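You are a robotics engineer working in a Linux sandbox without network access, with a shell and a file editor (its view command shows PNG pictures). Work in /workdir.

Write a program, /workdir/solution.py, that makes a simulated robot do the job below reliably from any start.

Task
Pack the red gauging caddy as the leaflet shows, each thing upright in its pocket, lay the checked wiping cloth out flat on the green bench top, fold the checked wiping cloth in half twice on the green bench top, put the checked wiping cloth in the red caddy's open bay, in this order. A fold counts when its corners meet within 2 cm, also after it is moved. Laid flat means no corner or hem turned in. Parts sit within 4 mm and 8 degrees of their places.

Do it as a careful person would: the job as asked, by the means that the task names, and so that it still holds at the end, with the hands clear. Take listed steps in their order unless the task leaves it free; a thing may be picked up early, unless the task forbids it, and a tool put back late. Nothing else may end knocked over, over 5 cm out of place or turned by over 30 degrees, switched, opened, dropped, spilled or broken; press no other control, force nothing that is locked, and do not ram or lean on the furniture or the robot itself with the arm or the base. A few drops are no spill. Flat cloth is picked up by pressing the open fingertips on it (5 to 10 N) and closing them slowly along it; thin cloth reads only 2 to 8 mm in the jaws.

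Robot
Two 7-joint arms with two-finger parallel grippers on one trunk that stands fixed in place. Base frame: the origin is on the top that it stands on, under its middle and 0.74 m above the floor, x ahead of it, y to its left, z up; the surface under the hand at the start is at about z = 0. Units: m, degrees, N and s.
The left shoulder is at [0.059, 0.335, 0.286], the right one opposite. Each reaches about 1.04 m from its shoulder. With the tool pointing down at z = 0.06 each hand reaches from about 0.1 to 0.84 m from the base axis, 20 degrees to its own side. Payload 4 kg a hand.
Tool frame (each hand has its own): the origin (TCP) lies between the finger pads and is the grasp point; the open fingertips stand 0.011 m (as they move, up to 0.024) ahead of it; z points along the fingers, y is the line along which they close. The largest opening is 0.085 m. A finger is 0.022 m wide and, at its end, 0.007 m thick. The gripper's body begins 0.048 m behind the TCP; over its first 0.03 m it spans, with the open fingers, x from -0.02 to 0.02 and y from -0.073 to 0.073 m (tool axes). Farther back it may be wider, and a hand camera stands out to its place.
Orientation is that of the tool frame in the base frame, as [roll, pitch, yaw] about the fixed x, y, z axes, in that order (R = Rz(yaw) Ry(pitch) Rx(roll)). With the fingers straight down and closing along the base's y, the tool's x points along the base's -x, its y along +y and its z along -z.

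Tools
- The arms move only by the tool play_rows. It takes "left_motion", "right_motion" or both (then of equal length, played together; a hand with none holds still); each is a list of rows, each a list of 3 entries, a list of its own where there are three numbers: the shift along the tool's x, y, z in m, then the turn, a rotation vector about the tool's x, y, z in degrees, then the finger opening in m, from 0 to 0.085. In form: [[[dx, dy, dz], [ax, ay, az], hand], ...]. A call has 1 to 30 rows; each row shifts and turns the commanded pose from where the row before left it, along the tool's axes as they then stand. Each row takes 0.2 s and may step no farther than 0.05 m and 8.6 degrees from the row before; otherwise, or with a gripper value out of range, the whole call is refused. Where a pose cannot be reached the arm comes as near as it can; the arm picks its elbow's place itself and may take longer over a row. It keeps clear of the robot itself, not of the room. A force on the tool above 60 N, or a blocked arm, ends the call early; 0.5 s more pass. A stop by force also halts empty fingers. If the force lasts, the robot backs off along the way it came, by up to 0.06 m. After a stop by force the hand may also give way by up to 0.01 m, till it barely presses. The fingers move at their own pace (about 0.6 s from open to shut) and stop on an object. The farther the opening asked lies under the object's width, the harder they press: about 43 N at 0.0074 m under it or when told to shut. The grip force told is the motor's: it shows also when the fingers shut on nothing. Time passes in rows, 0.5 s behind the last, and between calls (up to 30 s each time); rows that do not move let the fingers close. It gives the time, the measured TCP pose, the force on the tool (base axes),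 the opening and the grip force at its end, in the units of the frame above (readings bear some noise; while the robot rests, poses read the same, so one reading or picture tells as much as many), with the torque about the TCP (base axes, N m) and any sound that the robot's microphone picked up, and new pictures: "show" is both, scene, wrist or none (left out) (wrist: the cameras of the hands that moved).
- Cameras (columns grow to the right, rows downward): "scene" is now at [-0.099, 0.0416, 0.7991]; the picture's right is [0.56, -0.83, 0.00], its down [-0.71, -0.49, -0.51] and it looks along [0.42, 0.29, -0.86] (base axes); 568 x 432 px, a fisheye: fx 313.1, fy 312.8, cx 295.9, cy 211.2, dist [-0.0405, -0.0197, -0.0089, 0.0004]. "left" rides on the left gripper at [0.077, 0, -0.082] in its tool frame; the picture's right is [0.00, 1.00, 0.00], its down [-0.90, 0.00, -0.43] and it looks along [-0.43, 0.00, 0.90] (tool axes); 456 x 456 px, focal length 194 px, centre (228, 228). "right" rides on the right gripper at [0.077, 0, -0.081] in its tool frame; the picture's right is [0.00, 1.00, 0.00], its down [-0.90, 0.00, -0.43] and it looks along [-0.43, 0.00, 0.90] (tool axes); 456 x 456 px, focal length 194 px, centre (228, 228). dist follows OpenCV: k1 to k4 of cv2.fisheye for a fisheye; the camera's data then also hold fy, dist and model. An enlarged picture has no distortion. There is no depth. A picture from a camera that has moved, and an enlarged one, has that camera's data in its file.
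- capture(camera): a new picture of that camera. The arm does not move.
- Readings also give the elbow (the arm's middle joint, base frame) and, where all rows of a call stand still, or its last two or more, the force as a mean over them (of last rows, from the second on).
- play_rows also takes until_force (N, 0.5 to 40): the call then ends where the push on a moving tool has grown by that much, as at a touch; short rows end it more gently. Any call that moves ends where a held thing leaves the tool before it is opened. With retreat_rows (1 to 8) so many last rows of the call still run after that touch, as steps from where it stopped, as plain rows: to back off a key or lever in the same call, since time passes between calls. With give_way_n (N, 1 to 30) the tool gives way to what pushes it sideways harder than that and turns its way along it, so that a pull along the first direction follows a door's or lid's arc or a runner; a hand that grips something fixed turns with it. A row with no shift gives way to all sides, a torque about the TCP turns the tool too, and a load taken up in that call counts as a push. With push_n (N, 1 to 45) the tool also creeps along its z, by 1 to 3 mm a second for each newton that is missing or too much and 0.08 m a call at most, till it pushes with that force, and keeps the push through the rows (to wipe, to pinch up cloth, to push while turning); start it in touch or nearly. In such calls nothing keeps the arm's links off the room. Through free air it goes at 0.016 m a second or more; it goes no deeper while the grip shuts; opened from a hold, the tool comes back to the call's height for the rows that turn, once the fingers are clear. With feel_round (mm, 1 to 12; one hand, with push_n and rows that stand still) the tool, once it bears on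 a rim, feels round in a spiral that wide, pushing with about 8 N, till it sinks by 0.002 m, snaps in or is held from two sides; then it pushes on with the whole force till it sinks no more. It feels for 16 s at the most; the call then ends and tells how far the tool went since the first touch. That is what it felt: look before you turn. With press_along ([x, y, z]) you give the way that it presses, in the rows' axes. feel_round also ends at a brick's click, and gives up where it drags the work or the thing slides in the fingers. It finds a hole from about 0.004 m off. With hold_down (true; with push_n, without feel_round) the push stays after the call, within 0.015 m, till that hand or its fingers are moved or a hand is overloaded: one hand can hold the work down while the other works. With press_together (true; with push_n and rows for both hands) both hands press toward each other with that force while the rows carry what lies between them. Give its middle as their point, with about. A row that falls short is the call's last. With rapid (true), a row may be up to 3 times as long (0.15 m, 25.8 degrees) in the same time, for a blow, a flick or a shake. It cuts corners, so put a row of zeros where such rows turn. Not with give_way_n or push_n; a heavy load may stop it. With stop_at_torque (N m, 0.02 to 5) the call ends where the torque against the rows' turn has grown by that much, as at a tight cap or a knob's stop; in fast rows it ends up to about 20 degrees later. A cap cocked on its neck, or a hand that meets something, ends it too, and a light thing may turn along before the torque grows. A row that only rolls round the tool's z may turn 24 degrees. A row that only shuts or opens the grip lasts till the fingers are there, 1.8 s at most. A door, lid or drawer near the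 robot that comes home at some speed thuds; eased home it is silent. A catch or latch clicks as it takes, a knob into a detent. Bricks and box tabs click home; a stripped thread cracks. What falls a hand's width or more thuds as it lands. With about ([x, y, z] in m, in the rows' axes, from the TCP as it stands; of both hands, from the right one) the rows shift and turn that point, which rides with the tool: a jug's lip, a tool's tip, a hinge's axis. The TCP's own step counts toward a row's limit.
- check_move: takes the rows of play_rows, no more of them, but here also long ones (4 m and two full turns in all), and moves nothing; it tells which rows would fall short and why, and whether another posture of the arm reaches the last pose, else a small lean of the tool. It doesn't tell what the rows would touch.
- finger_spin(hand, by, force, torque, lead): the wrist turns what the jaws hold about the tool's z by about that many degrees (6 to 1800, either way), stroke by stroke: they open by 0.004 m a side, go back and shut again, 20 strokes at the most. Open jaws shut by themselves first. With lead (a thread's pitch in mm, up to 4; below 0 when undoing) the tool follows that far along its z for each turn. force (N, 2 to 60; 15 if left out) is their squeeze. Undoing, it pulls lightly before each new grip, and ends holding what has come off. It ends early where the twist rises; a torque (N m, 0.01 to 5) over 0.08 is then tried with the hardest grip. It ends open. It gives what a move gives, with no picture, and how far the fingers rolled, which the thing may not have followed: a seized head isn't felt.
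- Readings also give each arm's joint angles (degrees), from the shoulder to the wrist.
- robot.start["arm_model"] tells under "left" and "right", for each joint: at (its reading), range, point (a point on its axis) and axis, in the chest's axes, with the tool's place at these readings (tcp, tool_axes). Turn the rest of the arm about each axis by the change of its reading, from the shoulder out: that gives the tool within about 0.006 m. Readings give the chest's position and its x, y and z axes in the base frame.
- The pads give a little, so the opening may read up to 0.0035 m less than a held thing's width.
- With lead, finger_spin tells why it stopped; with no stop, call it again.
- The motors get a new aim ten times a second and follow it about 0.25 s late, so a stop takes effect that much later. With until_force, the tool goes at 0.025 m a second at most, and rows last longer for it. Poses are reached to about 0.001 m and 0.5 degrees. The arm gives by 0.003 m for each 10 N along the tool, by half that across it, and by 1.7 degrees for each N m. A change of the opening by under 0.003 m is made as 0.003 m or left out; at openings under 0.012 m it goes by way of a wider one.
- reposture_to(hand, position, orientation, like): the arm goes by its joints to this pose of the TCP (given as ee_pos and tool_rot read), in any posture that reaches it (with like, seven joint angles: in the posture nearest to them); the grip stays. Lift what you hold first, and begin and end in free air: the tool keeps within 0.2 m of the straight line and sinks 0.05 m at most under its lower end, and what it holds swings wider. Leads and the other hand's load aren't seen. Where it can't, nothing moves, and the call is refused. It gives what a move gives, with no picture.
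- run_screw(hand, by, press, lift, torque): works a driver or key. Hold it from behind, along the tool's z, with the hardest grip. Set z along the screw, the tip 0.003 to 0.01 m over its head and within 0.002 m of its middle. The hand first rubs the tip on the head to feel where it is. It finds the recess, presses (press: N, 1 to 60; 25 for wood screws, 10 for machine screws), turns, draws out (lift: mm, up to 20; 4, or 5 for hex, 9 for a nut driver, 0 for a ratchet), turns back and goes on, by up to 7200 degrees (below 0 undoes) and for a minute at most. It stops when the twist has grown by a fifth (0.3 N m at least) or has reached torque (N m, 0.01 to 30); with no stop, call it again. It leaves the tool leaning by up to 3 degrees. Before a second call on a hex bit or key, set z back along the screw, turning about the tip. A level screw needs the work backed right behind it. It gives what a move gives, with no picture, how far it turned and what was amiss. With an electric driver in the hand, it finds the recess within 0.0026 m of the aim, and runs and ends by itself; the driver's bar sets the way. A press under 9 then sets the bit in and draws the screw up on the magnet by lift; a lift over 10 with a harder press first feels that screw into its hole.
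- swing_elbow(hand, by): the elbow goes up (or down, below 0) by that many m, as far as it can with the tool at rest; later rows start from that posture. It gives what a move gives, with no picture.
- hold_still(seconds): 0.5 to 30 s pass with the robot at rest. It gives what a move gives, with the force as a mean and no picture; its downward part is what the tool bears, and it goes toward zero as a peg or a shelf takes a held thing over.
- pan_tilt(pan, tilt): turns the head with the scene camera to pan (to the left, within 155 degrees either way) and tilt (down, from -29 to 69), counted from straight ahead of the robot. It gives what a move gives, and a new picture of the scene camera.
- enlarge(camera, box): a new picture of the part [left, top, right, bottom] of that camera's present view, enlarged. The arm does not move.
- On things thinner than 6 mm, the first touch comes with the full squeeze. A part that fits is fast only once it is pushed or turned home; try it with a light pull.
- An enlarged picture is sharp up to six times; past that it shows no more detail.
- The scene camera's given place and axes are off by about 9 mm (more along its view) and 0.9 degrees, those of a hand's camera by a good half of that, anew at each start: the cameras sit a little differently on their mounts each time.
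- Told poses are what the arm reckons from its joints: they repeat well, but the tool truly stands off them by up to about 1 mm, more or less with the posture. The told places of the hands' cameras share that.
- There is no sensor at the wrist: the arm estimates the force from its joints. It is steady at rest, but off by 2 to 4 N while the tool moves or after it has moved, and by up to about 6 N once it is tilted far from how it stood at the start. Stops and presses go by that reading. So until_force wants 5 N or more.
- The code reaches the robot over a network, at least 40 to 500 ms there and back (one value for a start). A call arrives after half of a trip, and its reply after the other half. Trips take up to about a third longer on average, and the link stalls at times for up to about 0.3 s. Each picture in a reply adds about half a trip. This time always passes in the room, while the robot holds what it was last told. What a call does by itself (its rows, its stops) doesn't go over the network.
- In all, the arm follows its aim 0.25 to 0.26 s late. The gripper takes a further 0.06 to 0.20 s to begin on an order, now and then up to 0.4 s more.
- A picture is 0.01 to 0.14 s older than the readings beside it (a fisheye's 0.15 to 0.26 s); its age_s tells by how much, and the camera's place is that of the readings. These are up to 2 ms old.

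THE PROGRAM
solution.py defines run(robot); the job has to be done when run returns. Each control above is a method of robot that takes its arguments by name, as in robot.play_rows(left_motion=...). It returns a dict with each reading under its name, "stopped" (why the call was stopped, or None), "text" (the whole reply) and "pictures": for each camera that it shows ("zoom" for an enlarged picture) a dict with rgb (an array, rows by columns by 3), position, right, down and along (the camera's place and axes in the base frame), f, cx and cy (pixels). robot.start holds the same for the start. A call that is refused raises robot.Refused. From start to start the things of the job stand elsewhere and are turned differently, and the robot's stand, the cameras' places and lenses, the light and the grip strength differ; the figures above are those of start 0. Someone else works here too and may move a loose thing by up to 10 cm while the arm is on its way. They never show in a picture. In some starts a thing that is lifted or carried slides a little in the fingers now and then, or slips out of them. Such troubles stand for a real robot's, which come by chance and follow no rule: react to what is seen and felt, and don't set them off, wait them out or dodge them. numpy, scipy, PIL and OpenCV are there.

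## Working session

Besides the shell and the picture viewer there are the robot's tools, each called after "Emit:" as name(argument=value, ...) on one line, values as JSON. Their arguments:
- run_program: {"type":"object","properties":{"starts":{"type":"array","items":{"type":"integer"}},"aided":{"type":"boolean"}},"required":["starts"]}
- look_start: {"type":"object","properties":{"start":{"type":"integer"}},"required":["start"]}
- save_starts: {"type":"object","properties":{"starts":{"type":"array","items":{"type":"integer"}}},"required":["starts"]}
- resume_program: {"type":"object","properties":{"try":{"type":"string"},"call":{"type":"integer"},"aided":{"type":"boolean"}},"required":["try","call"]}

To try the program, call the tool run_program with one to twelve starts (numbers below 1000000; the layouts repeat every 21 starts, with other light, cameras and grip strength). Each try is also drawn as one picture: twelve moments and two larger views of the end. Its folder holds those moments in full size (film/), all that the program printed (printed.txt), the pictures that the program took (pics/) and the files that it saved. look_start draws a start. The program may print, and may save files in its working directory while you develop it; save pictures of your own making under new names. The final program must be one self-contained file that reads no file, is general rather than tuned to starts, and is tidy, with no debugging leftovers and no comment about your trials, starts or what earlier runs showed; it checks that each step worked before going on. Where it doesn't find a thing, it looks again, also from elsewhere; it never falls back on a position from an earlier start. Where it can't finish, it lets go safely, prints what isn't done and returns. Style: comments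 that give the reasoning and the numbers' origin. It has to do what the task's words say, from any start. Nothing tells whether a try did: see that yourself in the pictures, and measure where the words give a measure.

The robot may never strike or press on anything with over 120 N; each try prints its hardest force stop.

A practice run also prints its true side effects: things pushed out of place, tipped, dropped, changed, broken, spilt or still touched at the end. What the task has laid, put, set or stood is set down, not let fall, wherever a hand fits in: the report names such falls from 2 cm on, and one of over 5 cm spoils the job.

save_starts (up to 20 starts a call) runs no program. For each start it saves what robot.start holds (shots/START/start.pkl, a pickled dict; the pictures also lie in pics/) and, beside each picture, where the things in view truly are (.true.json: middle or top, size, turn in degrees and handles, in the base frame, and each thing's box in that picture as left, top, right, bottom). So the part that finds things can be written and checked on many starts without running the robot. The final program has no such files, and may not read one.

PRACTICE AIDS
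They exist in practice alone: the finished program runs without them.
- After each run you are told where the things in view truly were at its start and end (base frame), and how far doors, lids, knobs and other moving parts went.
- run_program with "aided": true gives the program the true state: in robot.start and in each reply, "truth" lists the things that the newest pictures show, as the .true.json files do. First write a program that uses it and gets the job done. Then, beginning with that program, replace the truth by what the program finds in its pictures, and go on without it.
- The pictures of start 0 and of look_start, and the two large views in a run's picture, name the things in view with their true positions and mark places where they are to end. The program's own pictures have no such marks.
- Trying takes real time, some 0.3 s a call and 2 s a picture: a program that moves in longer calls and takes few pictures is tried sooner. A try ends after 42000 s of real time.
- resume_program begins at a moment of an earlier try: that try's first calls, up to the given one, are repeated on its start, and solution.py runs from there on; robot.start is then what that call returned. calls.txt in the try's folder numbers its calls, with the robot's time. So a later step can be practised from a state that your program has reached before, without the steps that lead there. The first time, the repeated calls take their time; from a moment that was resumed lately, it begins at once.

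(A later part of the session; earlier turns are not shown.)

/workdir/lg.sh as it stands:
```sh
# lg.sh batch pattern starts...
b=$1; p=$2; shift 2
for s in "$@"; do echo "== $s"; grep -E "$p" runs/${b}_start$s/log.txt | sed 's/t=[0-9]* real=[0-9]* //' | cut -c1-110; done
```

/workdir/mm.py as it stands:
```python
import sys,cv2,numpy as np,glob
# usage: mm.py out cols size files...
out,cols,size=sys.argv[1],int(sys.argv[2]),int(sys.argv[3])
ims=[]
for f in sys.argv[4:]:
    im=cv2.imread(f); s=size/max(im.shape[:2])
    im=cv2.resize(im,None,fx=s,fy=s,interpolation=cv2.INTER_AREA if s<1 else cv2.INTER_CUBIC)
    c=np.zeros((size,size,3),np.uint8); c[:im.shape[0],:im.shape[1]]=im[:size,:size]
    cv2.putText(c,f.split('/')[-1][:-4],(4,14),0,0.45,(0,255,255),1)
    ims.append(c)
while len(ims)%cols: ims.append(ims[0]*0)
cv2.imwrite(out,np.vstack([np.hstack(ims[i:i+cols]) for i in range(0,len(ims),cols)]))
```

Emit:
run_program(starts=[0,1,4,5,6,7,8,9,10,11,12,13], aided=true)

```text
start 0: the program ran to its end; ended at 203 s after 98 calls; force stops 0; side effects: none; picture: runs/019_start0/film.png
truly, at the start (base frame, m): dip bottle middle [0.298, 0.128, 0.048], turned -137.0 degrees; dip bottle middle [0.243, 0.079, 0.048], turned -117.0 degrees; dip tape middle [0.052, 0.214, 0.032], turned -108.0 degrees; water paste tub middle [0.218, -0.088, 0.026], turned 87.0 degrees; fuel paste tub middle [0.141, 0.153, 0.029], turned -145.0 degrees; dip weight middle [0.173, 0.233, 0.044], turned -79.0 degrees; safety torch middle [0.194, 0.035, 0.048], turned 150.0 degrees; cased thermometer middle [0.117, -0.018, 0.072], turned -135.0 degrees; checked wiping cloth middle [0.543, 0.629, 0.004], its own corners [[0.499, 0.669, 0.002], [0.331, 0.567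, 0.014], [0.634, 0.62, 0.002], [0.751, 0.679, 0.001]], 69% lying open; green bench top top [0.403, 0.304, 0.0], turned -135.0 degrees; red caddy's open bay top [0.218, 0.425, 0.004], turned -135.0 degrees; leaflet middle [0.519, 0.106, 0.133], turned -142.0 degrees; gauging caddy middle [0.269, 0.375, 0.019], turned -135.0 degrees
truly, at the end (base frame, m): dip bottle middle [0.298, 0.128, 0.048], turned -137.0 degrees; dip bottle middle [0.243, 0.079, 0.048], turned -117.0 degrees; dip tape middle [0.052, 0.214, 0.032], turned -108.0 degrees; water paste tub middle [0.218, -0.088, 0.026], turned 87.0 degrees; fuel paste tub middle [0.141, 0.153, 0.029], turned -145.0 degrees; dip weight middle [0.173, 0.233, 0.044], turned -79.0 degrees; safety torch middle [0.194, 0.035, 0.048], turned 150.0 degrees; cased thermometer middle [0.117, -0.018, 0.072], turned -135.0 degrees; checked wiping cloth middle [0.233, 0.431, 0.013], its own corners [[0.34, 0.44, 0.005], [0.308, 0.434, 0.02], [0.337, 0.428, 0.015], [0.342, 0.438, 0.012]], 25% lying open; green bench top top [0.403, 0.304, 0.0], turned -135.0 degrees; red caddy's open bay top [0.218, 0.425, 0.004], turned -135.0 degrees; gauging caddy middle [0.269, 0.375, 0.019], turned -135.0 degrees; leaflet middle [0.519, 0.106, 0.133], turned -142.0 degrees

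start 1: the program ran to its end; ended at 211 s after 92 calls; force stops 0; side effects: none; picture: runs/019_start1/film.png
truly, at the start (base frame, m): dip bottle middle [0.311, 0.118, 0.048], turned -59.0 degrees; dip bottle middle [0.179, -0.044, 0.048], turned -111.0 degrees; dip tape middle [0.153, 0.183, 0.032], turned 154.0 degrees; water paste tub middle [0.243, 0.081, 0.026], turned 42.0 degrees; fuel paste tub middle [0.04, 0.237, 0.029], turned -153.0 degrees; dip weight middle [0.225, 0.148, 0.044], turned -175.0 degrees; safety torch middle [0.179, 0.099, 0.048], turned 155.0 degrees; cased thermometer middle [0.117, -0.018, 0.072], turned -135.0 degrees; checked wiping cloth middle [0.512, 0.63, 0.004], its own corners [[0.464, 0.663, 0.002], [0.312, 0.537, 0.014], [0.604, 0.635, 0.002], [0.711, 0.711, 0.001]], 69% lying open; green bench top top [0.403, 0.304, 0.0], turned -135.0 degrees; red caddy's open bay top [0.218, 0.425, 0.004], turned -135.0 degrees; leaflet middle [0.533, 0.13, 0.133], turned -134.0 degrees; gauging caddy middle [0.269, 0.375, 0.019], turned -135.0 degrees
truly, at the end (base frame, m): dip bottle middle [0.311, 0.118, 0.048], turned -59.0 degrees; dip bottle middle [0.179, -0.044, 0.048], turned -111.0 degrees; dip tape middle [0.153, 0.183, 0.032], turned 154.0 degrees; water paste tub middle [0.243, 0.081, 0.026], turned 42.0 degrees; fuel paste tub middle [0.04, 0.237, 0.029], turned -153.0 degrees; dip weight middle [0.225, 0.148, 0.044], turned -175.0 degrees; safety torch middle [0.179, 0.099, 0.048], turned 155.0 degrees; cased thermometer middle [0.117, -0.018, 0.072], turned -135.0 degrees; checked wiping cloth middle [0.251, 0.46, 0.017], its own corners [[0.26, 0.508, 0.029], [0.211, 0.466, 0.011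], [0.195, 0.447, 0.032], [0.176, 0.466, 0.018]], 18% lying open; green bench top top [0.403, 0.304, 0.0], turned -135.0 degrees; red caddy's open bay top [0.218, 0.425, 0.004], turned -135.0 degrees; gauging caddy middle [0.269, 0.375, 0.019], turned -135.0 degrees; leaflet middle [0.533, 0.13, 0.133], turned -134.0 degrees

start 4: the program ran to its end; ended at 208 s after 98 calls; force stops 0; side effects: none; picture: runs/019_start4/film.png
truly, at the start (base frame, m): dip bottle middle [0.115, 0.092, 0.048], turned 76.0 degrees; dip bottle middle [0.188, 0.162, 0.048], turned 27.0 degrees; dip tape middle [-0.004, 0.152, 0.032], turned -93.0 degrees; water paste tub middle [0.192, -0.087, 0.026], turned 45.0 degrees; fuel paste tub middle [0.182, 0.045, 0.029], turned -81.0 degrees; dip weight middle [0.28, 0.075, 0.044], turned 96.0 degrees; safety torch middle [0.114, 0.245, 0.048], turned 115.0 degrees; cased thermometer middle [0.117, -0.018, 0.072], turned -135.0 degrees; checked wiping cloth middle [0.536, 0.587, 0.004], its own corners [[0.488, 0.621, 0.002], [0.333, 0.5, 0.014], [0.628, 0.589, 0.002], [0.737, 0.661, 0.001]], 70% lying open; green bench top top [0.403, 0.304, 0.0], turned -135.0 degrees; red caddy's open bay top [0.218, 0.425, 0.004], turned -135.0 degrees; leaflet middle [0.548, 0.133, 0.133], turned -139.0 degrees; gauging caddy middle [0.269, 0.375, 0.019], turned -135.0 degrees
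truly, at the end (base frame, m): dip bottle middle [0.115, 0.092, 0.048], turned 76.0 degrees; dip bottle middle [0.188, 0.162, 0.048], turned 27.0 degrees; dip tape middle [-0.004, 0.152, 0.032], turned -93.0 degrees; water paste tub middle [0.192, -0.087, 0.026], turned 45.0 degrees; fuel paste tub middle [0.182, 0.045, 0.029], turned -81.0 degrees; dip weight middle [0.28, 0.075, 0.044], turned 96.0 degrees; safety torch middle [0.114, 0.245, 0.048], turned 115.0 degrees; cased thermometer middle [0.117, -0.018, 0.072], turned -135.0 degrees; checked wiping cloth middle [0.215, 0.42, 0.021], its own corners [[0.303, 0.478, 0.017], [0.125, 0.406, 0.006], [0.152, 0.403, 0.035], [0.153, 0.43, 0.005]], 19% lying open; green bench top top [0.403, 0.304, 0.0], turned -135.0 degrees; red caddy's open bay top [0.218, 0.425, 0.004], turned -135.0 degrees; gauging caddy middle [0.269, 0.375, 0.019], turned -135.0 degrees; leaflet middle [0.548, 0.133, 0.133], turned -139.0 degrees

start 5: the program ran to its end; ended at 257 s after 111 calls; force stops 1, the hardest at 60 N; side effects: none; picture: runs/019_start5/film.png
truly, at the start (base frame, m): dip bottle middle [0.047, 0.226, 0.048], turned 64.0 degrees; dip bottle middle [0.147, 0.234, 0.048], turned -48.0 degrees; dip tape middle [0.094, 0.08, 0.032], turned 100.0 degrees; water paste tub middle [0.1, 0.177, 0.026], turned -28.0 degrees; fuel paste tub middle [0.273, 0.131, 0.029], turned 75.0 degrees; dip weight middle [0.194, 0.18, 0.044], turned -113.0 degrees; safety torch middle [0.227, 0.012, 0.048], turned -49.0 degrees; cased thermometer middle [0.117, -0.018, 0.072], turned -135.0 degrees; checked wiping cloth middle [0.508, 0.621, 0.004], its own corners [[0.455, 0.645, 0.002], [0.327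, 0.494, 0.014], [0.597, 0.643, 0.002], [0.69, 0.735, 0.001]], 69% lying open; green bench top top [0.403, 0.304, 0.0], turned -135.0 degrees; red caddy's open bay top [0.218, 0.425, 0.004], turned -135.0 degrees; leaflet middle [0.581, 0.189, 0.133], turned -135.0 degrees; gauging caddy middle [0.269, 0.375, 0.019], turned -135.0 degrees
truly, at the end (base frame, m): dip bottle middle [0.047, 0.226, 0.048], turned 64.0 degrees; dip bottle middle [0.147, 0.234, 0.048], turned -48.0 degrees; dip tape middle [0.094, 0.08, 0.032], turned 100.0 degrees; water paste tub middle [0.1, 0.177, 0.026], turned -28.0 degrees; fuel paste tub middle [0.273, 0.131, 0.029], turned 75.0 degrees; dip weight middle [0.194, 0.18, 0.044], turned -113.0 degrees; safety torch middle [0.227, 0.012, 0.048], turned -49.0 degrees; cased thermometer middle [0.117, -0.018, 0.072], turned -135.0 degrees; checked wiping cloth middle [0.561, 0.618, 0.006], its own corners [[0.623, 0.773, 0.001], [0.503, 0.474, 0.001], [0.508, 0.462, 0.005], [0.644, 0.743, 0.001]], 34% lying open; green bench top top [0.403, 0.304, 0.0], turned -135.0 degrees; red caddy's open bay top [0.218, 0.425, 0.004], turned -135.0 degrees; gauging caddy middle [0.269, 0.375, 0.019], turned -135.0 degrees; leaflet middle [0.553, 0.265, 0.133], turned -115.0 degrees

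start 6: the program ran to its end; ended at 185 s after 92 calls; force stops 0; side effects: none; picture: runs/019_start6/film.png
truly, at the start (base frame, m): dip bottle middle [0.204, 0.124, 0.048], turned 69.0 degrees; dip bottle middle [0.159, 0.046, 0.048], turned 145.0 degrees; dip tape middle [0.285, 0.028, 0.032], turned -54.0 degrees; water paste tub middle [0.351, -0.095, 0.026], turned 108.0 degrees; fuel paste tub middle [0.225, 0.205, 0.029], turned 98.0 degrees; dip weight middle [0.274, 0.163, 0.044], turned 10.0 degrees; safety torch middle [0.1, 0.141, 0.048], turned 146.0 degrees; cased thermometer middle [0.117, -0.018, 0.072], turned -135.0 degrees; checked wiping cloth middle [0.489, 0.629, 0.004], its own corners [[0.451, 0.673, 0.002], [0.271, 0.594, 0.014], [0.578, 0.61, 0.002], [0.702, 0.651, 0.001]], 69% lying open; green bench top top [0.403, 0.304, 0.0], turned -135.0 degrees; red caddy's open bay top [0.218, 0.425, 0.004], turned -135.0 degrees; leaflet middle [0.533, 0.155, 0.133], turned -134.0 degrees; gauging caddy middle [0.269, 0.375, 0.019], turned -135.0 degrees
truly, at the end (base frame, m): dip bottle middle [0.204, 0.124, 0.048], turned 69.0 degrees; dip bottle middle [0.159, 0.046, 0.048], turned 145.0 degrees; dip tape middle [0.285, 0.028, 0.032], turned -54.0 degrees; fuel paste tub middle [0.225, 0.205, 0.029], turned 98.0 degrees; dip weight middle [0.274, 0.163, 0.044], turned 10.0 degrees; safety torch middle [0.1, 0.141, 0.048], turned 146.0 degrees; cased thermometer middle [0.117, -0.018, 0.072], turned -135.0 degrees; checked wiping cloth middle [0.259, 0.461, 0.017], its own corners [[0.202, 0.512, 0.027], [0.219, 0.462, 0.012], [0.2, 0.495, 0.021], [0.201, 0.503, 0.02]], 18% lying open; green bench top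 top [0.403, 0.304, 0.0], turned -135.0 degrees; red caddy's open bay top [0.218, 0.425, 0.004], turned -135.0 degrees; gauging caddy middle [0.269, 0.375, 0.019], turned -135.0 degrees; leaflet middle [0.533, 0.155, 0.133], turned -134.0 degrees

start 7: the program ran to its end; ended at 228 s after 109 calls; force stops 0; side effects: none; picture: runs/019_start7/film.png
truly, at the start (base frame, m): dip bottle middle [0.259, -0.035, 0.048], turned -109.0 degrees; dip bottle middle [0.255, 0.146, 0.048], turned -64.0 degrees; dip tape middle [0.148, 0.112, 0.032], turned 62.0 degrees; water paste tub middle [0.146, 0.254, 0.026], turned 67.0 degrees; fuel paste tub middle [0.168, -0.101, 0.029], turned 146.0 degrees; dip weight middle [0.194, 0.207, 0.044], turned -14.0 degrees; safety torch middle [0.089, 0.192, 0.048], turned 79.0 degrees; cased thermometer middle [0.117, -0.018, 0.072], turned -135.0 degrees; checked wiping cloth middle [0.55, 0.611, 0.004], its own corners [[0.509, 0.653, 0.002], [0.335, 0.559, 0.014], [0.64, 0.598, 0.002], [0.76, 0.651, 0.001]], 70% lying open; green bench top top [0.403, 0.304, 0.0], turned -135.0 degrees; red caddy's open bay top [0.218, 0.425, 0.004], turned -135.0 degrees; leaflet middle [0.484, 0.115, 0.133], turned -130.0 degrees; gauging caddy middle [0.269, 0.375, 0.019], turned -135.0 degrees
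truly, at the end (base frame, m): dip bottle middle [0.259, -0.035, 0.048], turned -109.0 degrees; dip bottle middle [0.255, 0.146, 0.048], turned -64.0 degrees; dip tape middle [0.148, 0.112, 0.032], turned 62.0 degrees; water paste tub middle [0.146, 0.254, 0.026], turned 67.0 degrees; fuel paste tub middle [0.168, -0.101, 0.029], turned 146.0 degrees; dip weight middle [0.194, 0.207, 0.044], turned -14.0 degrees; safety torch middle [0.089, 0.192, 0.048], turned 79.0 degrees; cased thermometer middle [0.117, -0.018, 0.072], turned -135.0 degrees; checked wiping cloth middle [0.513, 0.688, 0.008], its own corners [[0.323, 0.747, 0.01], [0.47, 0.643, 0.001], [0.587, 0.516, 0.013], [0.63, 0.822, 0.001]], 58% lying open; green bench top top [0.403, 0.304, 0.0], turned -135.0 degrees; red caddy's open bay top [0.218, 0.425, 0.004], turned -135.0 degrees; gauging caddy middle [0.269, 0.375, 0.019], turned -135.0 degrees; leaflet middle [0.484, 0.115, 0.133], turned -130.0 degrees

start 8: the program ran to its end; ended at 196 s after 88 calls; force stops 0; side effects: none; picture: runs/019_start8/film.png
truly, at the start (base frame, m): dip bottle middle [0.221, -0.088, 0.048], turned 107.0 degrees; dip bottle middle [0.236, 0.177, 0.048], turned -45.0 degrees; dip tape middle [0.093, 0.098, 0.032], turned -76.0 degrees; water paste tub middle [0.053, 0.197, 0.026], turned 164.0 degrees; fuel paste tub middle [0.167, 0.083, 0.029], turned 156.0 degrees; dip weight middle [0.187, 0.143, 0.044], turned -135.0 degrees; safety torch middle [0.299, 0.118, 0.048], turned 141.0 degrees; cased thermometer middle [0.117, -0.018, 0.072], turned -135.0 degrees; checked wiping cloth middle [0.547, 0.611, 0.004], its own corners [[0.497, 0.641, 0.002], [0.351, 0.508, 0.014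], [0.639, 0.62, 0.002], [0.742, 0.7, 0.001]], 70% lying open; green bench top top [0.403, 0.304, 0.0], turned -135.0 degrees; red caddy's open bay top [0.218, 0.425, 0.004], turned -135.0 degrees; leaflet middle [0.462, 0.079, 0.133], turned -138.0 degrees; gauging caddy middle [0.269, 0.375, 0.019], turned -135.0 degrees
truly, at the end (base frame, m): dip bottle middle [0.221, -0.088, 0.048], turned 107.0 degrees; dip bottle middle [0.236, 0.177, 0.048], turned -45.0 degrees; dip tape middle [0.093, 0.098, 0.032], turned -76.0 degrees; water paste tub middle [0.053, 0.197, 0.026], turned 164.0 degrees; fuel paste tub middle [0.167, 0.083, 0.029], turned 156.0 degrees; dip weight middle [0.187, 0.143, 0.044], turned -135.0 degrees; safety torch middle [0.299, 0.118, 0.048], turned 141.0 degrees; cased thermometer middle [0.117, -0.018, 0.072], turned -135.0 degrees; checked wiping cloth middle [0.211, 0.428, 0.014], its own corners [[0.135, 0.446, 0.005], [0.113, 0.422, 0.028], [0.121, 0.42, 0.005], [0.137, 0.432, 0.005]], 26% lying open; green bench top top [0.403, 0.304, 0.0], turned -135.0 degrees; red caddy's open bay top [0.218, 0.425, 0.004], turned -135.0 degrees; leaflet middle [0.462, 0.079, 0.133], turned -138.0 degrees; gauging caddy middle [0.269, 0.375, 0.019], turned -135.0 degrees

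start 9: the program ran to its end; ended at 191 s after 92 calls; force stops 0; side effects: none; picture: runs/019_start9/film.png
truly, at the start (base frame, m): dip bottle middle [0.007, 0.202, 0.048], turned -155.0 degrees; dip bottle middle [0.208, -0.056, 0.048], turned -107.0 degrees; dip tape middle [0.125, 0.231, 0.032], turned -72.0 degrees; water paste tub middle [0.319, 0.081, 0.026], turned 177.0 degrees; fuel paste tub middle [0.17, 0.057, 0.029], turned 134.0 degrees; dip weight middle [0.199, 0.149, 0.044], turned -12.0 degrees; safety torch middle [0.236, 0.208, 0.048], turned -141.0 degrees; cased thermometer middle [0.117, -0.018, 0.072], turned -135.0 degrees; checked wiping cloth middle [0.549, 0.588, 0.004], its own corners [[0.504, 0.626, 0.002], [0.34, 0.516, 0.014], [0.641, 0.584, 0.002], [0.755, 0.648, 0.001]], 69% lying open; green bench top top [0.403, 0.304, 0.0], turned -135.0 degrees; leaflet middle [0.598, 0.18, 0.133], turned -131.0 degrees; gauging caddy middle [0.269, 0.375, 0.019], turned -135.0 degrees
truly, at the end (base frame, m): dip bottle middle [0.007, 0.202, 0.048], turned -155.0 degrees; dip bottle middle [0.208, -0.056, 0.048], turned -107.0 degrees; dip tape middle [0.125, 0.231, 0.032], turned -72.0 degrees; water paste tub middle [0.319, 0.081, 0.026], turned 177.0 degrees; fuel paste tub middle [0.17, 0.057, 0.029], turned 134.0 degrees; dip weight middle [0.199, 0.149, 0.044], turned -12.0 degrees; safety torch middle [0.236, 0.208, 0.048], turned -141.0 degrees; cased thermometer middle [0.117, -0.018, 0.072], turned -135.0 degrees; checked wiping cloth middle [0.213, 0.42, 0.019], its own corners [[0.264, 0.356, 0.005], [0.265, 0.365, 0.005], [0.273, 0.484, 0.008], [0.261, 0.509, 0.006]], 22% lying open;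 green bench top top [0.403, 0.304, 0.0], turned -135.0 degrees; red caddy's open bay top [0.218, 0.425, 0.004], turned -135.0 degrees; gauging caddy middle [0.269, 0.375, 0.019], turned -135.0 degrees; leaflet middle [0.598, 0.18, 0.133], turned -131.0 degrees

start 10: the program ran to its end; ended at 182 s after 81 calls; force stops 0; side effects: none; picture: runs/019_start10/film.png
truly, at the start (base frame, m): dip bottle middle [0.269, 0.095, 0.048], turned -19.0 degrees; dip bottle middle [0.373, 0.004, 0.048], turned 37.0 degrees; dip tape middle [0.277, -0.058, 0.032], turned -68.0 degrees; water paste tub middle [0.203, -0.002, 0.026], turned -106.0 degrees; fuel paste tub middle [-0.005, 0.275, 0.029], turned -99.0 degrees; dip weight middle [0.139, 0.119, 0.044], turned -71.0 degrees; safety torch middle [0.228, 0.157, 0.048], turned -1.0 degrees; cased thermometer middle [0.117, -0.018, 0.072], turned -135.0 degrees; checked wiping cloth middle [0.543, 0.649, 0.004], its own corners [[0.5, 0.689, 0.002], [0.33, 0.588, 0.014], [0.634, 0.639, 0.002], [0.752, 0.697, 0.001]], 69% lying open; green bench top top [0.403, 0.304, 0.0], turned -135.0 degrees; red caddy's open bay top [0.218, 0.425, 0.004], turned -135.0 degrees; leaflet middle [0.549, 0.217, 0.133], turned -139.0 degrees; gauging caddy middle [0.269, 0.375, 0.019], turned -135.0 degrees
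truly, at the end (base frame, m): dip bottle middle [0.269, 0.095, 0.048], turned -19.0 degrees; dip tape middle [0.277, -0.058, 0.032], turned -68.0 degrees; water paste tub middle [0.203, -0.002, 0.026], turned -106.0 degrees; fuel paste tub middle [-0.005, 0.275, 0.029], turned -99.0 degrees; dip weight middle [0.139, 0.119, 0.044], turned -71.0 degrees; safety torch middle [0.228, 0.157, 0.048], turned -1.0 degrees; cased thermometer middle [0.117, -0.018, 0.072], turned -135.0 degrees; checked wiping cloth middle [0.266, 0.447, 0.02], its own corners [[0.291, 0.439, 0.06], [0.297, 0.415, 0.023], [0.314, 0.409, 0.036], [0.289, 0.43, 0.054]], 14% lying open; green bench top top [0.403, 0.304, 0.0], turned -135.0 degrees; red caddy's open bay top [0.218, 0.425, 0.004], turned -135.0 degrees; gauging caddy middle [0.269, 0.375, 0.019], turned -135.0 degrees; leaflet middle [0.549, 0.217, 0.133], turned -139.0 degrees

start 11: the program ran to its end; ended at 238 s after 112 calls; force stops 6, the hardest at 83 N; side effects: tg cloth is still touched; picture: runs/019_start11/film.png
truly, at the start (base frame, m): dip bottle middle [0.293, 0.136, 0.048], turned 113.0 degrees; dip bottle middle [0.033, 0.1, 0.048], turned -54.0 degrees; dip tape middle [0.269, 0.01, 0.032], turned 86.0 degrees; water paste tub middle [0.119, 0.221, 0.026], turned -74.0 degrees; fuel paste tub middle [0.194, 0.11, 0.029], turned 120.0 degrees; dip weight middle [0.218, 0.171, 0.044], turned 165.0 degrees; safety torch middle [0.227, -0.073, 0.048], turned 21.0 degrees; cased thermometer middle [0.117, -0.018, 0.072], turned -135.0 degrees; checked wiping cloth middle [0.553, 0.616, 0.004], its own corners [[0.51, 0.656, 0.002], [0.341, 0.554, 0.014], [0.644, 0.607, 0.002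], [0.761, 0.666, 0.001]], 69% lying open; green bench top top [0.403, 0.304, 0.0], turned -135.0 degrees; red caddy's open bay top [0.218, 0.425, 0.004], turned -135.0 degrees; leaflet middle [0.563, 0.16, 0.133], turned -132.0 degrees; gauging caddy middle [0.269, 0.375, 0.019], turned -135.0 degrees
truly, at the end (base frame, m): dip bottle middle [0.228, 0.207, 0.048], turned 127.0 degrees; dip bottle middle [0.033, 0.1, 0.048], turned -54.0 degrees; dip tape middle [0.269, 0.01, 0.032], turned 86.0 degrees; water paste tub middle [0.119, 0.221, 0.026], turned -74.0 degrees; fuel paste tub middle [0.194, 0.11, 0.029], turned 120.0 degrees; dip weight middle [0.214, 0.171, 0.044], turned 170.0 degrees; safety torch middle [0.227, -0.073, 0.048], turned 21.0 degrees; cased thermometer middle [0.117, -0.018, 0.072], turned -135.0 degrees; checked wiping cloth middle [0.26, 0.269, 0.073], its own corners [[0.273, 0.435, 0.035], [0.235, 0.151, 0.052], [0.249, 0.137, 0.051], [0.285, 0.426, 0.04]], 31% lying open; green bench top top [0.403, 0.304, 0.0], turned -135.0 degrees; red caddy's open bay top [0.119, 0.482, 0.004], turned -122.0 degrees; gauging caddy middle [0.18, 0.445, 0.019], turned -122.0 degrees; leaflet middle [0.401, 0.723, 0.02], turned -109.0 degrees

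start 12: the program ran to its end; ended at 229 s after 92 calls; force stops 0; side effects: none; picture: runs/019_start12/film.png
truly, at the start (base frame, m): dip bottle middle [0.404, -0.063, 0.048], turned 123.0 degrees; dip bottle middle [0.175, 0.047, 0.048], turned -69.0 degrees; dip tape middle [0.319, 0.089, 0.032], turned -109.0 degrees; water paste tub middle [0.264, -0.077, 0.026], turned 173.0 degrees; fuel paste tub middle [0.094, 0.24, 0.029], turned -76.0 degrees; dip weight middle [0.136, 0.152, 0.044], turned -63.0 degrees; safety torch middle [0.227, 0.179, 0.048], turned 124.0 degrees; cased thermometer middle [0.117, -0.018, 0.072], turned -135.0 degrees; checked wiping cloth middle [0.521, 0.656, 0.004], its own corners [[0.482, 0.7, 0.002], [0.303, 0.618, 0.014], [0.61, 0.639, 0.002], [0.733, 0.682, 0.001]], 69% lying open; green bench top top [0.403, 0.304, 0.0], turned -135.0 degrees; red caddy's open bay top [0.218, 0.425, 0.004], turned -135.0 degrees; leaflet middle [0.553, 0.225, 0.133], turned -133.0 degrees; gauging caddy middle [0.269, 0.375, 0.019], turned -135.0 degrees
truly, at the end (base frame, m): dip bottle middle [0.175, 0.047, 0.048], turned -69.0 degrees; dip tape middle [0.319, 0.089, 0.032], turned -109.0 degrees; water paste tub middle [0.264, -0.077, 0.026], turned 173.0 degrees; fuel paste tub middle [0.094, 0.24, 0.029], turned -76.0 degrees; dip weight middle [0.136, 0.152, 0.044], turned -63.0 degrees; safety torch middle [0.227, 0.179, 0.048], turned 124.0 degrees; cased thermometer middle [0.117, -0.018, 0.072], turned -135.0 degrees; checked wiping cloth middle [0.267, 0.439, 0.02], its own corners [[0.268, 0.444, 0.015], [0.245, 0.415, 0.029], [0.224, 0.434, 0.042], [0.281, 0.448, 0.056]], 17% lying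 open; green bench top top [0.403, 0.304, 0.0], turned -135.0 degrees; red caddy's open bay top [0.218, 0.425, 0.004], turned -135.0 degrees; gauging caddy middle [0.269, 0.375, 0.019], turned -135.0 degrees; leaflet middle [0.553, 0.225, 0.133], turned -133.0 degrees

start 13: the program ran to its end; ended at 194 s after 98 calls; force stops 0; side effects: none; picture: runs/019_start13/film.png
truly, at the start (base frame, m): dip bottle middle [0.343, -0.045, 0.048], turned 13.0 degrees; dip bottle middle [0.17, 0.125, 0.048], turned 94.0 degrees; dip tape middle [0.158, 0.255, 0.032], turned 46.0 degrees; water paste tub middle [0.269, 0.145, 0.026], turned -164.0 degrees; fuel paste tub middle [0.109, 0.199, 0.029], turned -40.0 degrees; dip weight middle [0.272, 0.014, 0.044], turned -14.0 degrees; safety torch middle [0.233, 0.207, 0.048], turned -128.0 degrees; cased thermometer middle [0.117, -0.018, 0.072], turned -135.0 degrees; checked wiping cloth middle [0.525, 0.609, 0.004], its own corners [[0.493, 0.657, 0.002], [0.304, 0.601, 0.014], [0.611, 0.578, 0.002], [0.739, 0.605, 0.001]], 69% lying open; green bench top top [0.403, 0.304, 0.0], turned -135.0 degrees; red caddy's open bay top [0.218, 0.425, 0.004], turned -135.0 degrees; leaflet middle [0.563, 0.187, 0.133], turned -125.0 degrees; gauging caddy middle [0.269, 0.375, 0.019], turned -135.0 degrees
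truly, at the end (base frame, m): dip bottle middle [0.343, -0.045, 0.048], turned 13.0 degrees; dip bottle middle [0.17, 0.125, 0.048], turned 94.0 degrees; dip tape middle [0.158, 0.255, 0.032], turned 46.0 degrees; water paste tub middle [0.269, 0.145, 0.026], turned -164.0 degrees; fuel paste tub middle [0.109, 0.199, 0.029], turned -40.0 degrees; dip weight middle [0.272, 0.014, 0.044], turned -14.0 degrees; safety torch middle [0.233, 0.207, 0.048], turned -128.0 degrees; cased thermometer middle [0.117, -0.018, 0.072], turned -135.0 degrees; checked wiping cloth middle [0.531, 0.721, 0.01], its own corners [[0.466, 0.881, 0.008], [0.458, 0.613, 0.001], [0.699, 0.638, 0.012], [0.493, 0.875, 0.005]], 50% lying open; green bench top top [0.403, 0.304, 0.0], turned -135.0 degrees; red caddy's open bay top [0.218, 0.425, 0.004], turned -135.0 degrees; gauging caddy middle [0.269, 0.375, 0.019], turned -135.0 degrees; leaflet middle [0.563, 0.187, 0.133], turned -125.0 degrees
```

```bash
cd /workdir; bash lg.sh 019 "^VAR |^FLAP|^M1|STRIP|faces|^F2 +max|^slid +max|^held +max|^BAY +max|STOP|SHORT|nip " 0 1 4 5 6 7 8 9 10 11 12 13 | cut -c1-100 | awk '{printf "%s\n",$0}' | head -220
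```

```text
== 0
FLAP 2 err -54,8,8 open 0.9
FLAP 0 err 36,8,13 open 0.99
  nip left w 38 touch 1.7 -> 2.3 
  nip right w 38 touch 1.8 -> 2.3 
right SHORT2 0,-2,-8 [76.5, 64.2, 44.0, 45.4, -40.7, 41.6, 1.8]
M1 drift 0 2-1:9,-9,9 3-0:2,-10,7 0.52 0.017
VAR cw False h 0.9 a 0.055 kind 2 path 0
STRIP off -25,-102,0 err 86 len 319
STRIP off -4,-10,0 err 11 len 317
STRIP off -1,-5,0 err -5 len 309
STRIP off 1,1,0 err 3 len 308
left SHORT at [0.3612 0.8499 0.0708] err [ 0.0066 -0.0091  0.0608] q [-81.0, 93.0, -21.1, 5.1, -28.9
  faces 3.2 F [-2.5, 0.9, 5.2]
F2     max 25 | 0,0,22 1,-17,4 7,-11,2 -1,-3,1 | open 0.26 top 40
slid   max 22 | 0,0,-1 -4,-4,-19 -11,-9,-18 -1,-16,-15 | open 0.25 top 38
  faces 4.9 F [-3.0, 0.7, 4.6]
held   max 45 | 0,0,0 16,-5,-14 12,-21,-31 24,-30,-23 | open 0.23 top 34
BAY    max 36 | 0,0,5 0,-3,12 -11,-6,15 -27,18,20 | open 0.25 top 49
== 1
FLAP 2 err -66,-4,17 open 0.89
FLAP 0 err 32,9,15 open 0.99
  nip left w 38 touch 1.9 -> 2.3 
  nip right w 38 touch 1.7 -> 2.3 
M1 drift 0 2-1:8,-5,12 3-0:5,-12,6 0.52 0.016
VAR cw False h 0.75 a 0.07 kind 1 path 0
STRIP off -23,-108,0 err 85 len 317
STRIP off 0,-8,0 err 8 len 313
STRIP off 1,-4,0 err 0 len 309
  faces 3.5 F [-3.6, 1.0, 1.2]
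F2     max 99 | 0,0,84 -30,-41,78 5,11,12 -3,16,1 | open 0.24 top 117
slid   max 80 | 0,0,16 52,-31,-1 -14,-10,-33 -21,-18,-31 | open 0.25 top 36
  faces 4.9 F [-5.3, 1.4, 2.8]
held   max 80 | 0,0,13 33,-15,-10 -47,-16,-6 -16,-45,-6 | open 0.23 top 40
BAY    max 120 | 0,0,46 -114,11,68 -106,11,102 -94,-1,39 | open 0.16 top 131
== 4
FLAP 2 err -57,7,14 open 0.89
FLAP 0 err 40,2,13 open 0.99
  nip left w 38 touch 1.9 -> 2.6 
  nip right w 38 touch 1.0 -> 2.6 
right SHORT2 0,0,-8 [80.3, 66.0, 52.4, 46.0, -46.8, 43.9, -0.1]
left SHORT2 1,0,-52 [-42.7, 64.8, -11.9, 49.7, 11.7, 66.4, -12.5]
right SHORT2 -2,-1,-52 [78.0, 90.0, 64.0, 2.0, -40.3, 55.6, -38.2]
M1 drift 0 2-1:11,-8,12 3-0:2,-11,6 0.52 0.017
VAR cw True h 0.75 a 0.055 kind 2 path 1
STRIP off -28,-112,0 err -90 len 317
STRIP off -13,-19,0 err -36 len 311
STRIP off -2,-7,0 err 5 len 298
STRIP off 0,0,0 err -2 len 299
  faces 5.9 F [-7.1, 3.3, 2.2]
F2     max 248 | 0,0,1 -6,18,5 4,57,33 -41,245,1 | open 0.35 top 36
slid   max 186 | 0,0,-111 1,8,-94 -47,-3,-115 18,-133,1 | open 0.22 top 30
  faces 7.3 F [-3.6, 2.6, 3.6]
held   max 171 | 0,0,-103 0,10,-84 -44,-7,-107 18,-124,1 | open 0.20 top 27
BAY    max 192 | 0,0,17 -140,72,5 -160,54,35 -177,75,6 | open 0.19 top 56
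== 5
FLAP 2 err -52,-12,15 open 0.9
FLAP 0 err 25,8,16 open 0.98
  nip left w 38 touch 2.3 -> 2.4 
  nip right w 38 touch 1.8 -> 2.4 
left SHORT2 -6,19,-1 [-29.6, 73.1, 3.0, 2.2, -2.8, 104.2, -29.3]
right SHORT2 -4,12,-10 [63.0, 64.7, 20.1, 36.7, -26.1, 41.7, 12.0]
left SHORT2 35,-147,138 [-29.2, 74.2, 3.0, 1.1, -2.8, 104.2, -29.8]
right SHORT2 39,-156,133 [62.5, 64.9, 19.7, 37.3, -26.2, 40.4, 13.1]
M1 drift 0 2-1:31,-15,5 3-0:-10,-16,1 0.33 0.046
VAR cw False h 0.75 a 0.055 kind 0 path 1
STRIP off -6,-109,0 err 81 len 307
STRIP off -6,-109,0 err 81 len 307
STRIP off -6,-109,0 err 81 len 307
STRIP off -6,-109,0 err 81 len 307
left SHORT at [0.5573 0.8094 0.0805] err [-0.9846 -1.1532  0.0705] q [-44.5, 81.0, 8.4, 2.1, -9.7, 1
left SHORT at [0.5552 0.815  0.0843] err [-0.9575 -1.107   0.0743] q [-44.9, 80.6, 12.2, 2.2, -13.7,
left SHORT at [0.5538 0.8177 0.0881] err [-0.9589 -1.1043  0.0731] q [-44.9, 78.9, 12.2, 5.5, -13.5,
  faces 30.1 F [0.2, 0.4, -0.4]
left SHORT at [0.6583 0.6859 0.1357] err [ 0.0961  0.0863 -1.1024] q [-29.5, 76.3, 41.4, 1.8, -39.8,
left SHORT at [0.6698 0.1531 0.3199] err [1.0533 0.8689 0.2855] q [18.3, 60.5, -22.2, 5.5, 28.5, 117
STOP stopped in row 2 (left hand): the force on the tool passed its limit at 60 N (the readings are 
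left SHORT at [0.6812 0.1461 0.3319] err [ 0.0109 -0.0014 -0.0826] q [16.4, 55.7, -23.6, 14.4, 26.8,
F2     max 322 | 0,0,7 -18,6,1 -315,-64,5 -308,-30,1 | open 0.33 top 46
left SHORT at [0.5772 0.5556 0.2768] err [-0.0036  0.0024  0.0068] q [-36.1, 40.0, -28.3, 58.5, 18.4
slid   max 332 | 0,0,1 -6,-36,1 -301,-139,5 -296,-127,1 | open 0.34 top 28
  faces 0.0 F [-0.2, 5.7, -1.2]
held   max 332 | 0,0,1 -6,-36,1 -301,-139,5 -296,-127,1 | open 0.34 top 28
BAY    max 332 | 0,0,1 -6,-36,1 -301,-139,5 -296,-127,1 | open 0.34 top 28
== 6
FLAP 2 err -48,6,15 open 0.89
FLAP 0 err 23,7,11 open 0.99
  nip left w 38 touch 1.9 -> 2.8 
  nip right w 38 touch -0.7 -> 3.1 
right SHORT2 0,0,-9 [68.7, 60.0, 12.6, 46.1, 2.6, 37.4, -21.6]
M1 drift 0 2-1:7,-7,13 3-0:8,-11,7 0.54 0.016
right SHORT at [0.3663 0.5224 0.0967] err [-0.0121  0.0516 -0.0988] q [78.7, 80.9, 21.7, 12.5, 1.0, 
VAR cw False h 0.75 a 0.055 kind 1 path 0
STRIP off -34,-102,0 err 90 len 317
STRIP off -2,-7,0 err 4 len 314
STRIP off 0,-5,0 err 1 len 312
  faces 10.9 F [-1.7, 5.4, -1.2]
F2     max 20 | 0,0,19 6,-5,4 12,-1,3 4,8,1 | open 0.26 top 36
slid   max 43 | 0,0,15 6,-3,-15 1,-4,-25 -8,-13,-25 | open 0.26 top 38
  faces 5.3 F [-2.1, 2.9, 0.0]
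held   max 50 | 0,0,23 -15,1,-16 -30,-1,-15 -28,-14,-16 | open 0.25 top 38
BAY    max 137 | 0,0,108 -64,23,119 -65,17,120 -101,-33,22 | open 0.17 top 135
== 7
FLAP 2 err -63,7,18 open 0.89
FLAP 0 err 3,6,14 open 0.88
  nip left w 38 touch 2.3 -> 0.0 
  nip right w 38 touch 0.1 -> 0.0 
M1 drift 0 2-1:314,-27,17 3-0:287,-16,1 0.93 0.017
VAR cw False h 0.9 a 0.07 kind 0 path 0
STRIP off -16,6,0 err 90 len 304
STRIP off -46,7,0 err 57 len 269
STRIP off -39,16,0 err 40 len 231
STRIP off -34,18,0 err 40 len 225
left SHORT at [0.446  0.7805 0.0875] err [ 0.026  -0.1209  0.0775] q [-60.0, 82.8, -4.0, 7.6, -19.0,
left SHORT at [0.4463 0.7804 0.0876] err [ 0.0217 -0.0712  0.0776] q [-60.0, 82.8, -4.0, 7.6, -19.0,
left SHORT at [0.4462 0.7804 0.0875] err [ 0.0216 -0.0712  0.0725] q [-60.0, 82.8, -4.0, 7.6, -19.0,
  faces 29.9 F [0.4, 2.8, 1.3]
left SHORT at [0.4462 0.7804 0.0875] err [ 0.0102  0.0535 -0.0386] q [-60.0, 82.8, -4.0, 7.6, -19.0,
F2     max 364 | 0,0,-4 231,-214,1 -39,-361,14 -17,-198,1 | open 0.58 top 36
slid   max 352 | 0,0,9 271,-165,1 24,-351,13 31,-178,1 | open 0.58 top 37
  faces 0.0 F [0.5, 2.7, 0.4]
held   max 349 | 0,0,11 270,-163,1 23,-349,13 30,-176,1 | open 0.58 top 37
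BAY    max 351 | 0,0,10 270,-164,1 23,-350,13 30,-177,1 | open 0.58 top 37
== 8
FLAP 2 err -67,0,15 open 0.89
FLAP 0 err 24,10,14 open 0.98
  nip left w 38 touch 1.8 -> 2.9 
  nip right w 38 touch 0.6 -> 2.4 
M1 drift 0 2-1:16,-6,12 3-0:6,-11,6 0.53 0.018
VAR cw False h 0.9 a 0.055 kind 0 path 0
STRIP off -25,-106,0 err 85 len 318
STRIP off 1,-7,0 err -4 len 310
STRIP off 1,-1,0 err 2 len 305
left SHORT at [0.3523 0.8537 0.0234] err [ 0.0008 -0.0023  0.0134] q [-81.5, 97.9, -7.2, 1.4, -42.2,
  faces 2.9 F [-3.0, 4.4, 4.3]
F2     max 22 | 0,0,6 1,-11,4 19,2,3 4,11,1 | open 0.28 top 33
slid   max 22 | 0,0,6 2,-11,4 19,4,2 3,11,1 | open 0.27 top 31
  faces 3.6 F [3.2, 3.8, 5.3]
held   max 23 | 0,0,6 4,-11,4 20,4,2 4,12,1 | open 0.27 top 30
BAY    max 40 | 0,0,5 -8,-11,5 -28,-8,5 -33,-1,28 | open 0.26 top 34
== 9
FLAP 2 err -71,9,9 open 0.9
FLAP 0 err 22,7,15 open 0.98
  nip left w 38 touch 1.7 -> 2.8 
  nip right w 38 touch 0.7 -> 3.1 
right SHORT2 -1,-1,-8 [78.8, 63.9, 46.2, 47.6, -41.0, 41.2, 0.1]
M1 drift 0 2-1:37,-24,1 3-0:2,-11,4 0.51 0.025
VAR cw True h 0.75 a 0.07 kind 0 path 1
STRIP off -18,-100,0 err -87 len 311
STRIP off -6,-8,0 err 2 len 288
STRIP off 0,-5,0 err -1 len 279
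  faces 6.7 F [-5.2, 2.3, -0.1]
F2     max 216 | 0,0,1 -3,13,4 -6,75,5 -11,215,24 | open 0.32 top 38
slid   max 205 | 0,0,1 -3,13,4 -6,74,5 -15,204,14 | open 0.33 top 34
  faces 2.0 F [-4.0, 1.4, 1.6]
held   max 211 | 0,0,1 -2,13,4 -6,74,5 -12,210,14 | open 0.33 top 35
BAY    max 153 | 0,0,5 106,110,6 97,84,8 7,6,5 | open 0.22 top 55
== 10
FLAP 2 err -40,0,10 open 0.9
FLAP 0 err 23,12,11 open 0.99
  nip left w 38 touch 2.1 -> 2.9 
  nip right w 38 touch 0.9 -> 2.9 
left SHORT2 -4,19,-1 [-28.2, 73.2, 12.5, 1.6, -12.2, 104.8, -21.4]
right SHORT2 -1,12,-2 [72.4, 66.1, 37.2, 35.8, -32.2, 45.2, -2.3]
left SHORT2 10,-116,109 [-18.9, 79.1, 109.0, 25.5, -102.7, 108.1, -5.9]
right SHORT2 10,-111,106 [75.8, 69.7, 38.1, 36.2, -32.0, 41.0, -5.9]
M1 drift 0 2-1:15,-8,3 3-0:1,-7,3 0.32 0.022
right SHORT at [0.381  0.5323 0.0865] err [-0.0188  0.0559 -0.109 ] q [75.6, 85.8, 45.4, 2.0, -27.0,
VAR cw False h 0.75 a 0.07 kind 2 path 1
STRIP off -3,-117,0 err 86 len 316
STRIP off -7,-5,0 err -4 len 315
STRIP off 3,-1,0 err -0 len 312
  faces 5.3 F [1.8, 2.5, 2.8]
F2     max 81 | 0,0,77 -11,-4,67 18,21,2 2,28,1 | open 0.16 top 120
slid   max 38 | 0,0,9 3,-1,2 -33,-16,-1 -21,-28,-1 | open 0.19 top 30
  faces 10.8 F [0.5, 1.0, 1.4]
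held   max 52 | 0,0,42 4,9,13 -31,-6,1 -19,-18,-1 | open 0.18 top 42
BAY    max 52 | 0,0,132 -4,-4,133 -24,-35,107 -37,-25,105 | open 0.13 top 135
== 11
FLAP 2 err -56,5,15 open 0.89
FLAP 0 err 30,-1,14 open 0.96
  nip left w 38 touch 1.7 -> 2.8 
  nip right w 38 touch 1.4 -> 2.8 
right SHORT2 0,-1,-7 [49.4, 68.9, -54.8, 43.5, -101.0, -54.4, 130.8]
left SHORT2 0,0,-52 [-39.0, 64.0, -0.8, 50.3, 0.8, 65.9, -7.2]
right SHORT2 -1,-2,-51 [76.5, 91.7, -54.6, 1.2, -100.8, -54.7, 139.7]
M1 drift 0 2-1:8,-9,13 3-0:8,-11,5 0.52 0.017
VAR cw False h 0.9 a 0.07 kind 2 path 0
STRIP off -415,-124,0 err 88 len 285
left SHORT at [0.2773 0.329  0.0594] err [0.0158 0.0172 0.0406] q [-49.8, 59.1, -85.8, 145.1, 73.9, 
STRIP off -429,-112,0 err 81 len 273
left SHORT at [0.2742 0.3609 0.0621] err [0.0316 0.0504 0.0433] q [-58.5, 58.2, -85.9, 145.2, 73.3, 
STRIP off -429,-112,0 err 81 len 273
left SHORT at [0.2732 0.3601 0.0631] err [0.0308 0.0495 0.0443] q [-58.4, 58.1, -86.2, 145.2, 72.9, 
STRIP off -429,-112,0 err 81 len 272
left SHORT at [0.5482 0.8013 0.0722] err [-0.6665 -0.8337  0.0622] q [-46.4, 82.9, -68.5, 5.6, 65.8,
left SHORT at [0.5477 0.8039 0.0726] err [-0.6377 -0.7906  0.0626] q [-44.8, 83.5, -68.0, 1.2, 66.2,
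left SHORT at [0.5476 0.804  0.0725] err [-0.6378 -0.7905  0.0575] q [-44.8, 83.5, -68.0, 1.2, 66.2,
  faces 29.9 F [-2.7, -1.4, 2.2]
left SHORT at [0.6534 0.6623 0.1431] err [ 0.3907  0.3408 -1.2853] q [-29.0, 77.8, -77.4, 2.0, 77.7,
STOP stopped in row 5 (left hand): the force on the tool passed its limit at 60 N (the readings are 
left SHORT at [0.5731 0.0443 0.3745] err [1.2282 0.9889 0.3401] q [35.4, 43.8, 16.3, 29.2, -7.2, 108
left SHORT at [0.5714 0.0454 0.4099] err [-0.0006  0.0043 -0.0595] q [33.6, 46.4, 15.9, 16.7, -8.1, 
F2     max 282 | 0,0,35 -4,-16,38 -275,-59,57 -267,-43,54 | open 0.30 top 204
STOP stopped in row 6 (left hand): the force on the tool passed its limit at 60 N (the readings are 
left SHORT at [0.5713 0.0444 0.244 ] err [ 0.3011 -0.2078 -0.026 ] q [38.3, 41.3, 15.2, 58.3, -5.7, 
STOP stopped in row 5 (left hand): the force on the tool passed its limit at 83 N (the readings are 
left SHORT at [0.4928 0.134  0.2275] err [ 0.2045 -0.2399  0.2087] q [-6.9, 46.4, -69.3, 82.0, 46.1,
STOP stopped in row 7 (left hand): the force on the tool passed its limit at 60 N (the readings are 
left SHORT at [0.4416 0.471  0.2569] err [ 0.0456 -0.2644  0.0312] q [-63.6, 47.9, -96.2, 101.5, 58.
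STOP stopped in row 3 (left hand): the force on the tool passed its limit at 69 N (the readings are 
left SHORT at [0.4364 0.5165 0.2514] err [ 0.0404 -0.2189  0.1814] q [-69.1, 49.1, -97.0, 103.6, 62.
slid   max 299 | 0,0,35 2,-15,40 -228,-192,52 -228,-172,52 | open 0.31 top 204
STOP stopped in row 2 (left hand): the held thing left the tool; the commanded pose is now the measu
  faces 15.2 F [-4.6, 4.0, 6.2]
held   max 299 | 0,0,35 2,-15,40 -227,-194,52 -228,-174,52 | open 0.31 top 204
STOP stopped in row 21 (left hand): the force on the tool passed its limit at 67 N (the readings are
left SHORT at [0.2473 0.4534 0.0579] err [-0.0101 -0.0105  0.0216] q [-75.1, 50.4, -56.1, 123.1, 37.
BAY    max 299 | 0,0,35 2,-15,40 -228,-194,51 -228,-174,51 | open 0.31 top 204
== 12
```

```bash
cd /workdir && bash lg.sh 019 "^VAR |^M1|STRIP|faces|^F2 +max|^end +max|^slid +max|^held +max|^BAY +max|STOP" 12 13 | cut -c1-90; for s in 0 8; do ls runs/019_start$s/pics/*zoom.png | wc -l; done; python mm.py /tmp/m.png 6 260 $(for s in 0 8 6; do ls runs/019_start$s/pics/*zoom.png | tail -10;  ls runs/019_start$s/pics/*zoom.png | tail -2; done)
```

```text
== 12
M1 drift 0 2-1:7,-10,1 3-0:2,-9,4 0.53 0.017
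VAR cw True h 0.9 a 0.055 kind 1 path 1
STRIP off -26,-111,0 err -93 len 320
STRIP off -3,-13,0 err 4 len 298
STRIP off 0,-3,0 err -3 len 294
  faces 8.1 F [-3.3, 3.3, 1.1]
end    max 86 | 0,0,1 -6,13,4 0,52,42 5,84,18 | open 0.25 top 49
F2     max 94 | 0,0,1 -6,13,4 -4,37,87 -1,45,63 | open 0.21 top 112
slid   max 46 | 0,0,-22 14,6,-21 33,10,6 37,1,5 | open 0.23 top 40
  faces 7.5 F [-5.6, 5.1, 1.8]
held   max 54 | 0,0,-30 16,13,-25 28,22,11 33,14,11 | open 0.21 top 39
BAY    max 75 | 0,0,56 -13,-10,91 -45,24,33 -35,-4,39 | open 0.14 top 127
== 13
M1 drift 0 2-1:271,-139,9 3-0:3,-5,19 0.59 0.049
VAR cw False h 0.9 a 0.07 kind 1 path 1
STRIP off 68,-87,0 err 118 len 262
STRIP off -27,19,0 err 20 len 253
STRIP off -22,19,0 err 16 len 239
STRIP off -17,6,0 err 12 len 246
  faces 30.3 F [0.5, -2.0, 5.7]
end    max 333 | 0,0,5 18,-19,7 42,-330,12 -128,-170,1 | open 0.44 top 55
F2     max 333 | 0,0,5 18,-19,7 42,-330,12 -128,-170,1 | open 0.44 top 55
slid   max 337 | 0,0,8 15,-23,5 -7,-337,12 -195,-184,1 | open 0.50 top 55
  faces 0.0 F [0.9, -0.5, 4.2]
held   max 337 | 0,0,8 15,-23,5 -7,-337,12 -195,-184,1 | open 0.50 top 55
BAY    max 337 | 0,0,8 15,-23,5 -7,-337,12 -195,-184,1 | open 0.50 top 55
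14
13
```

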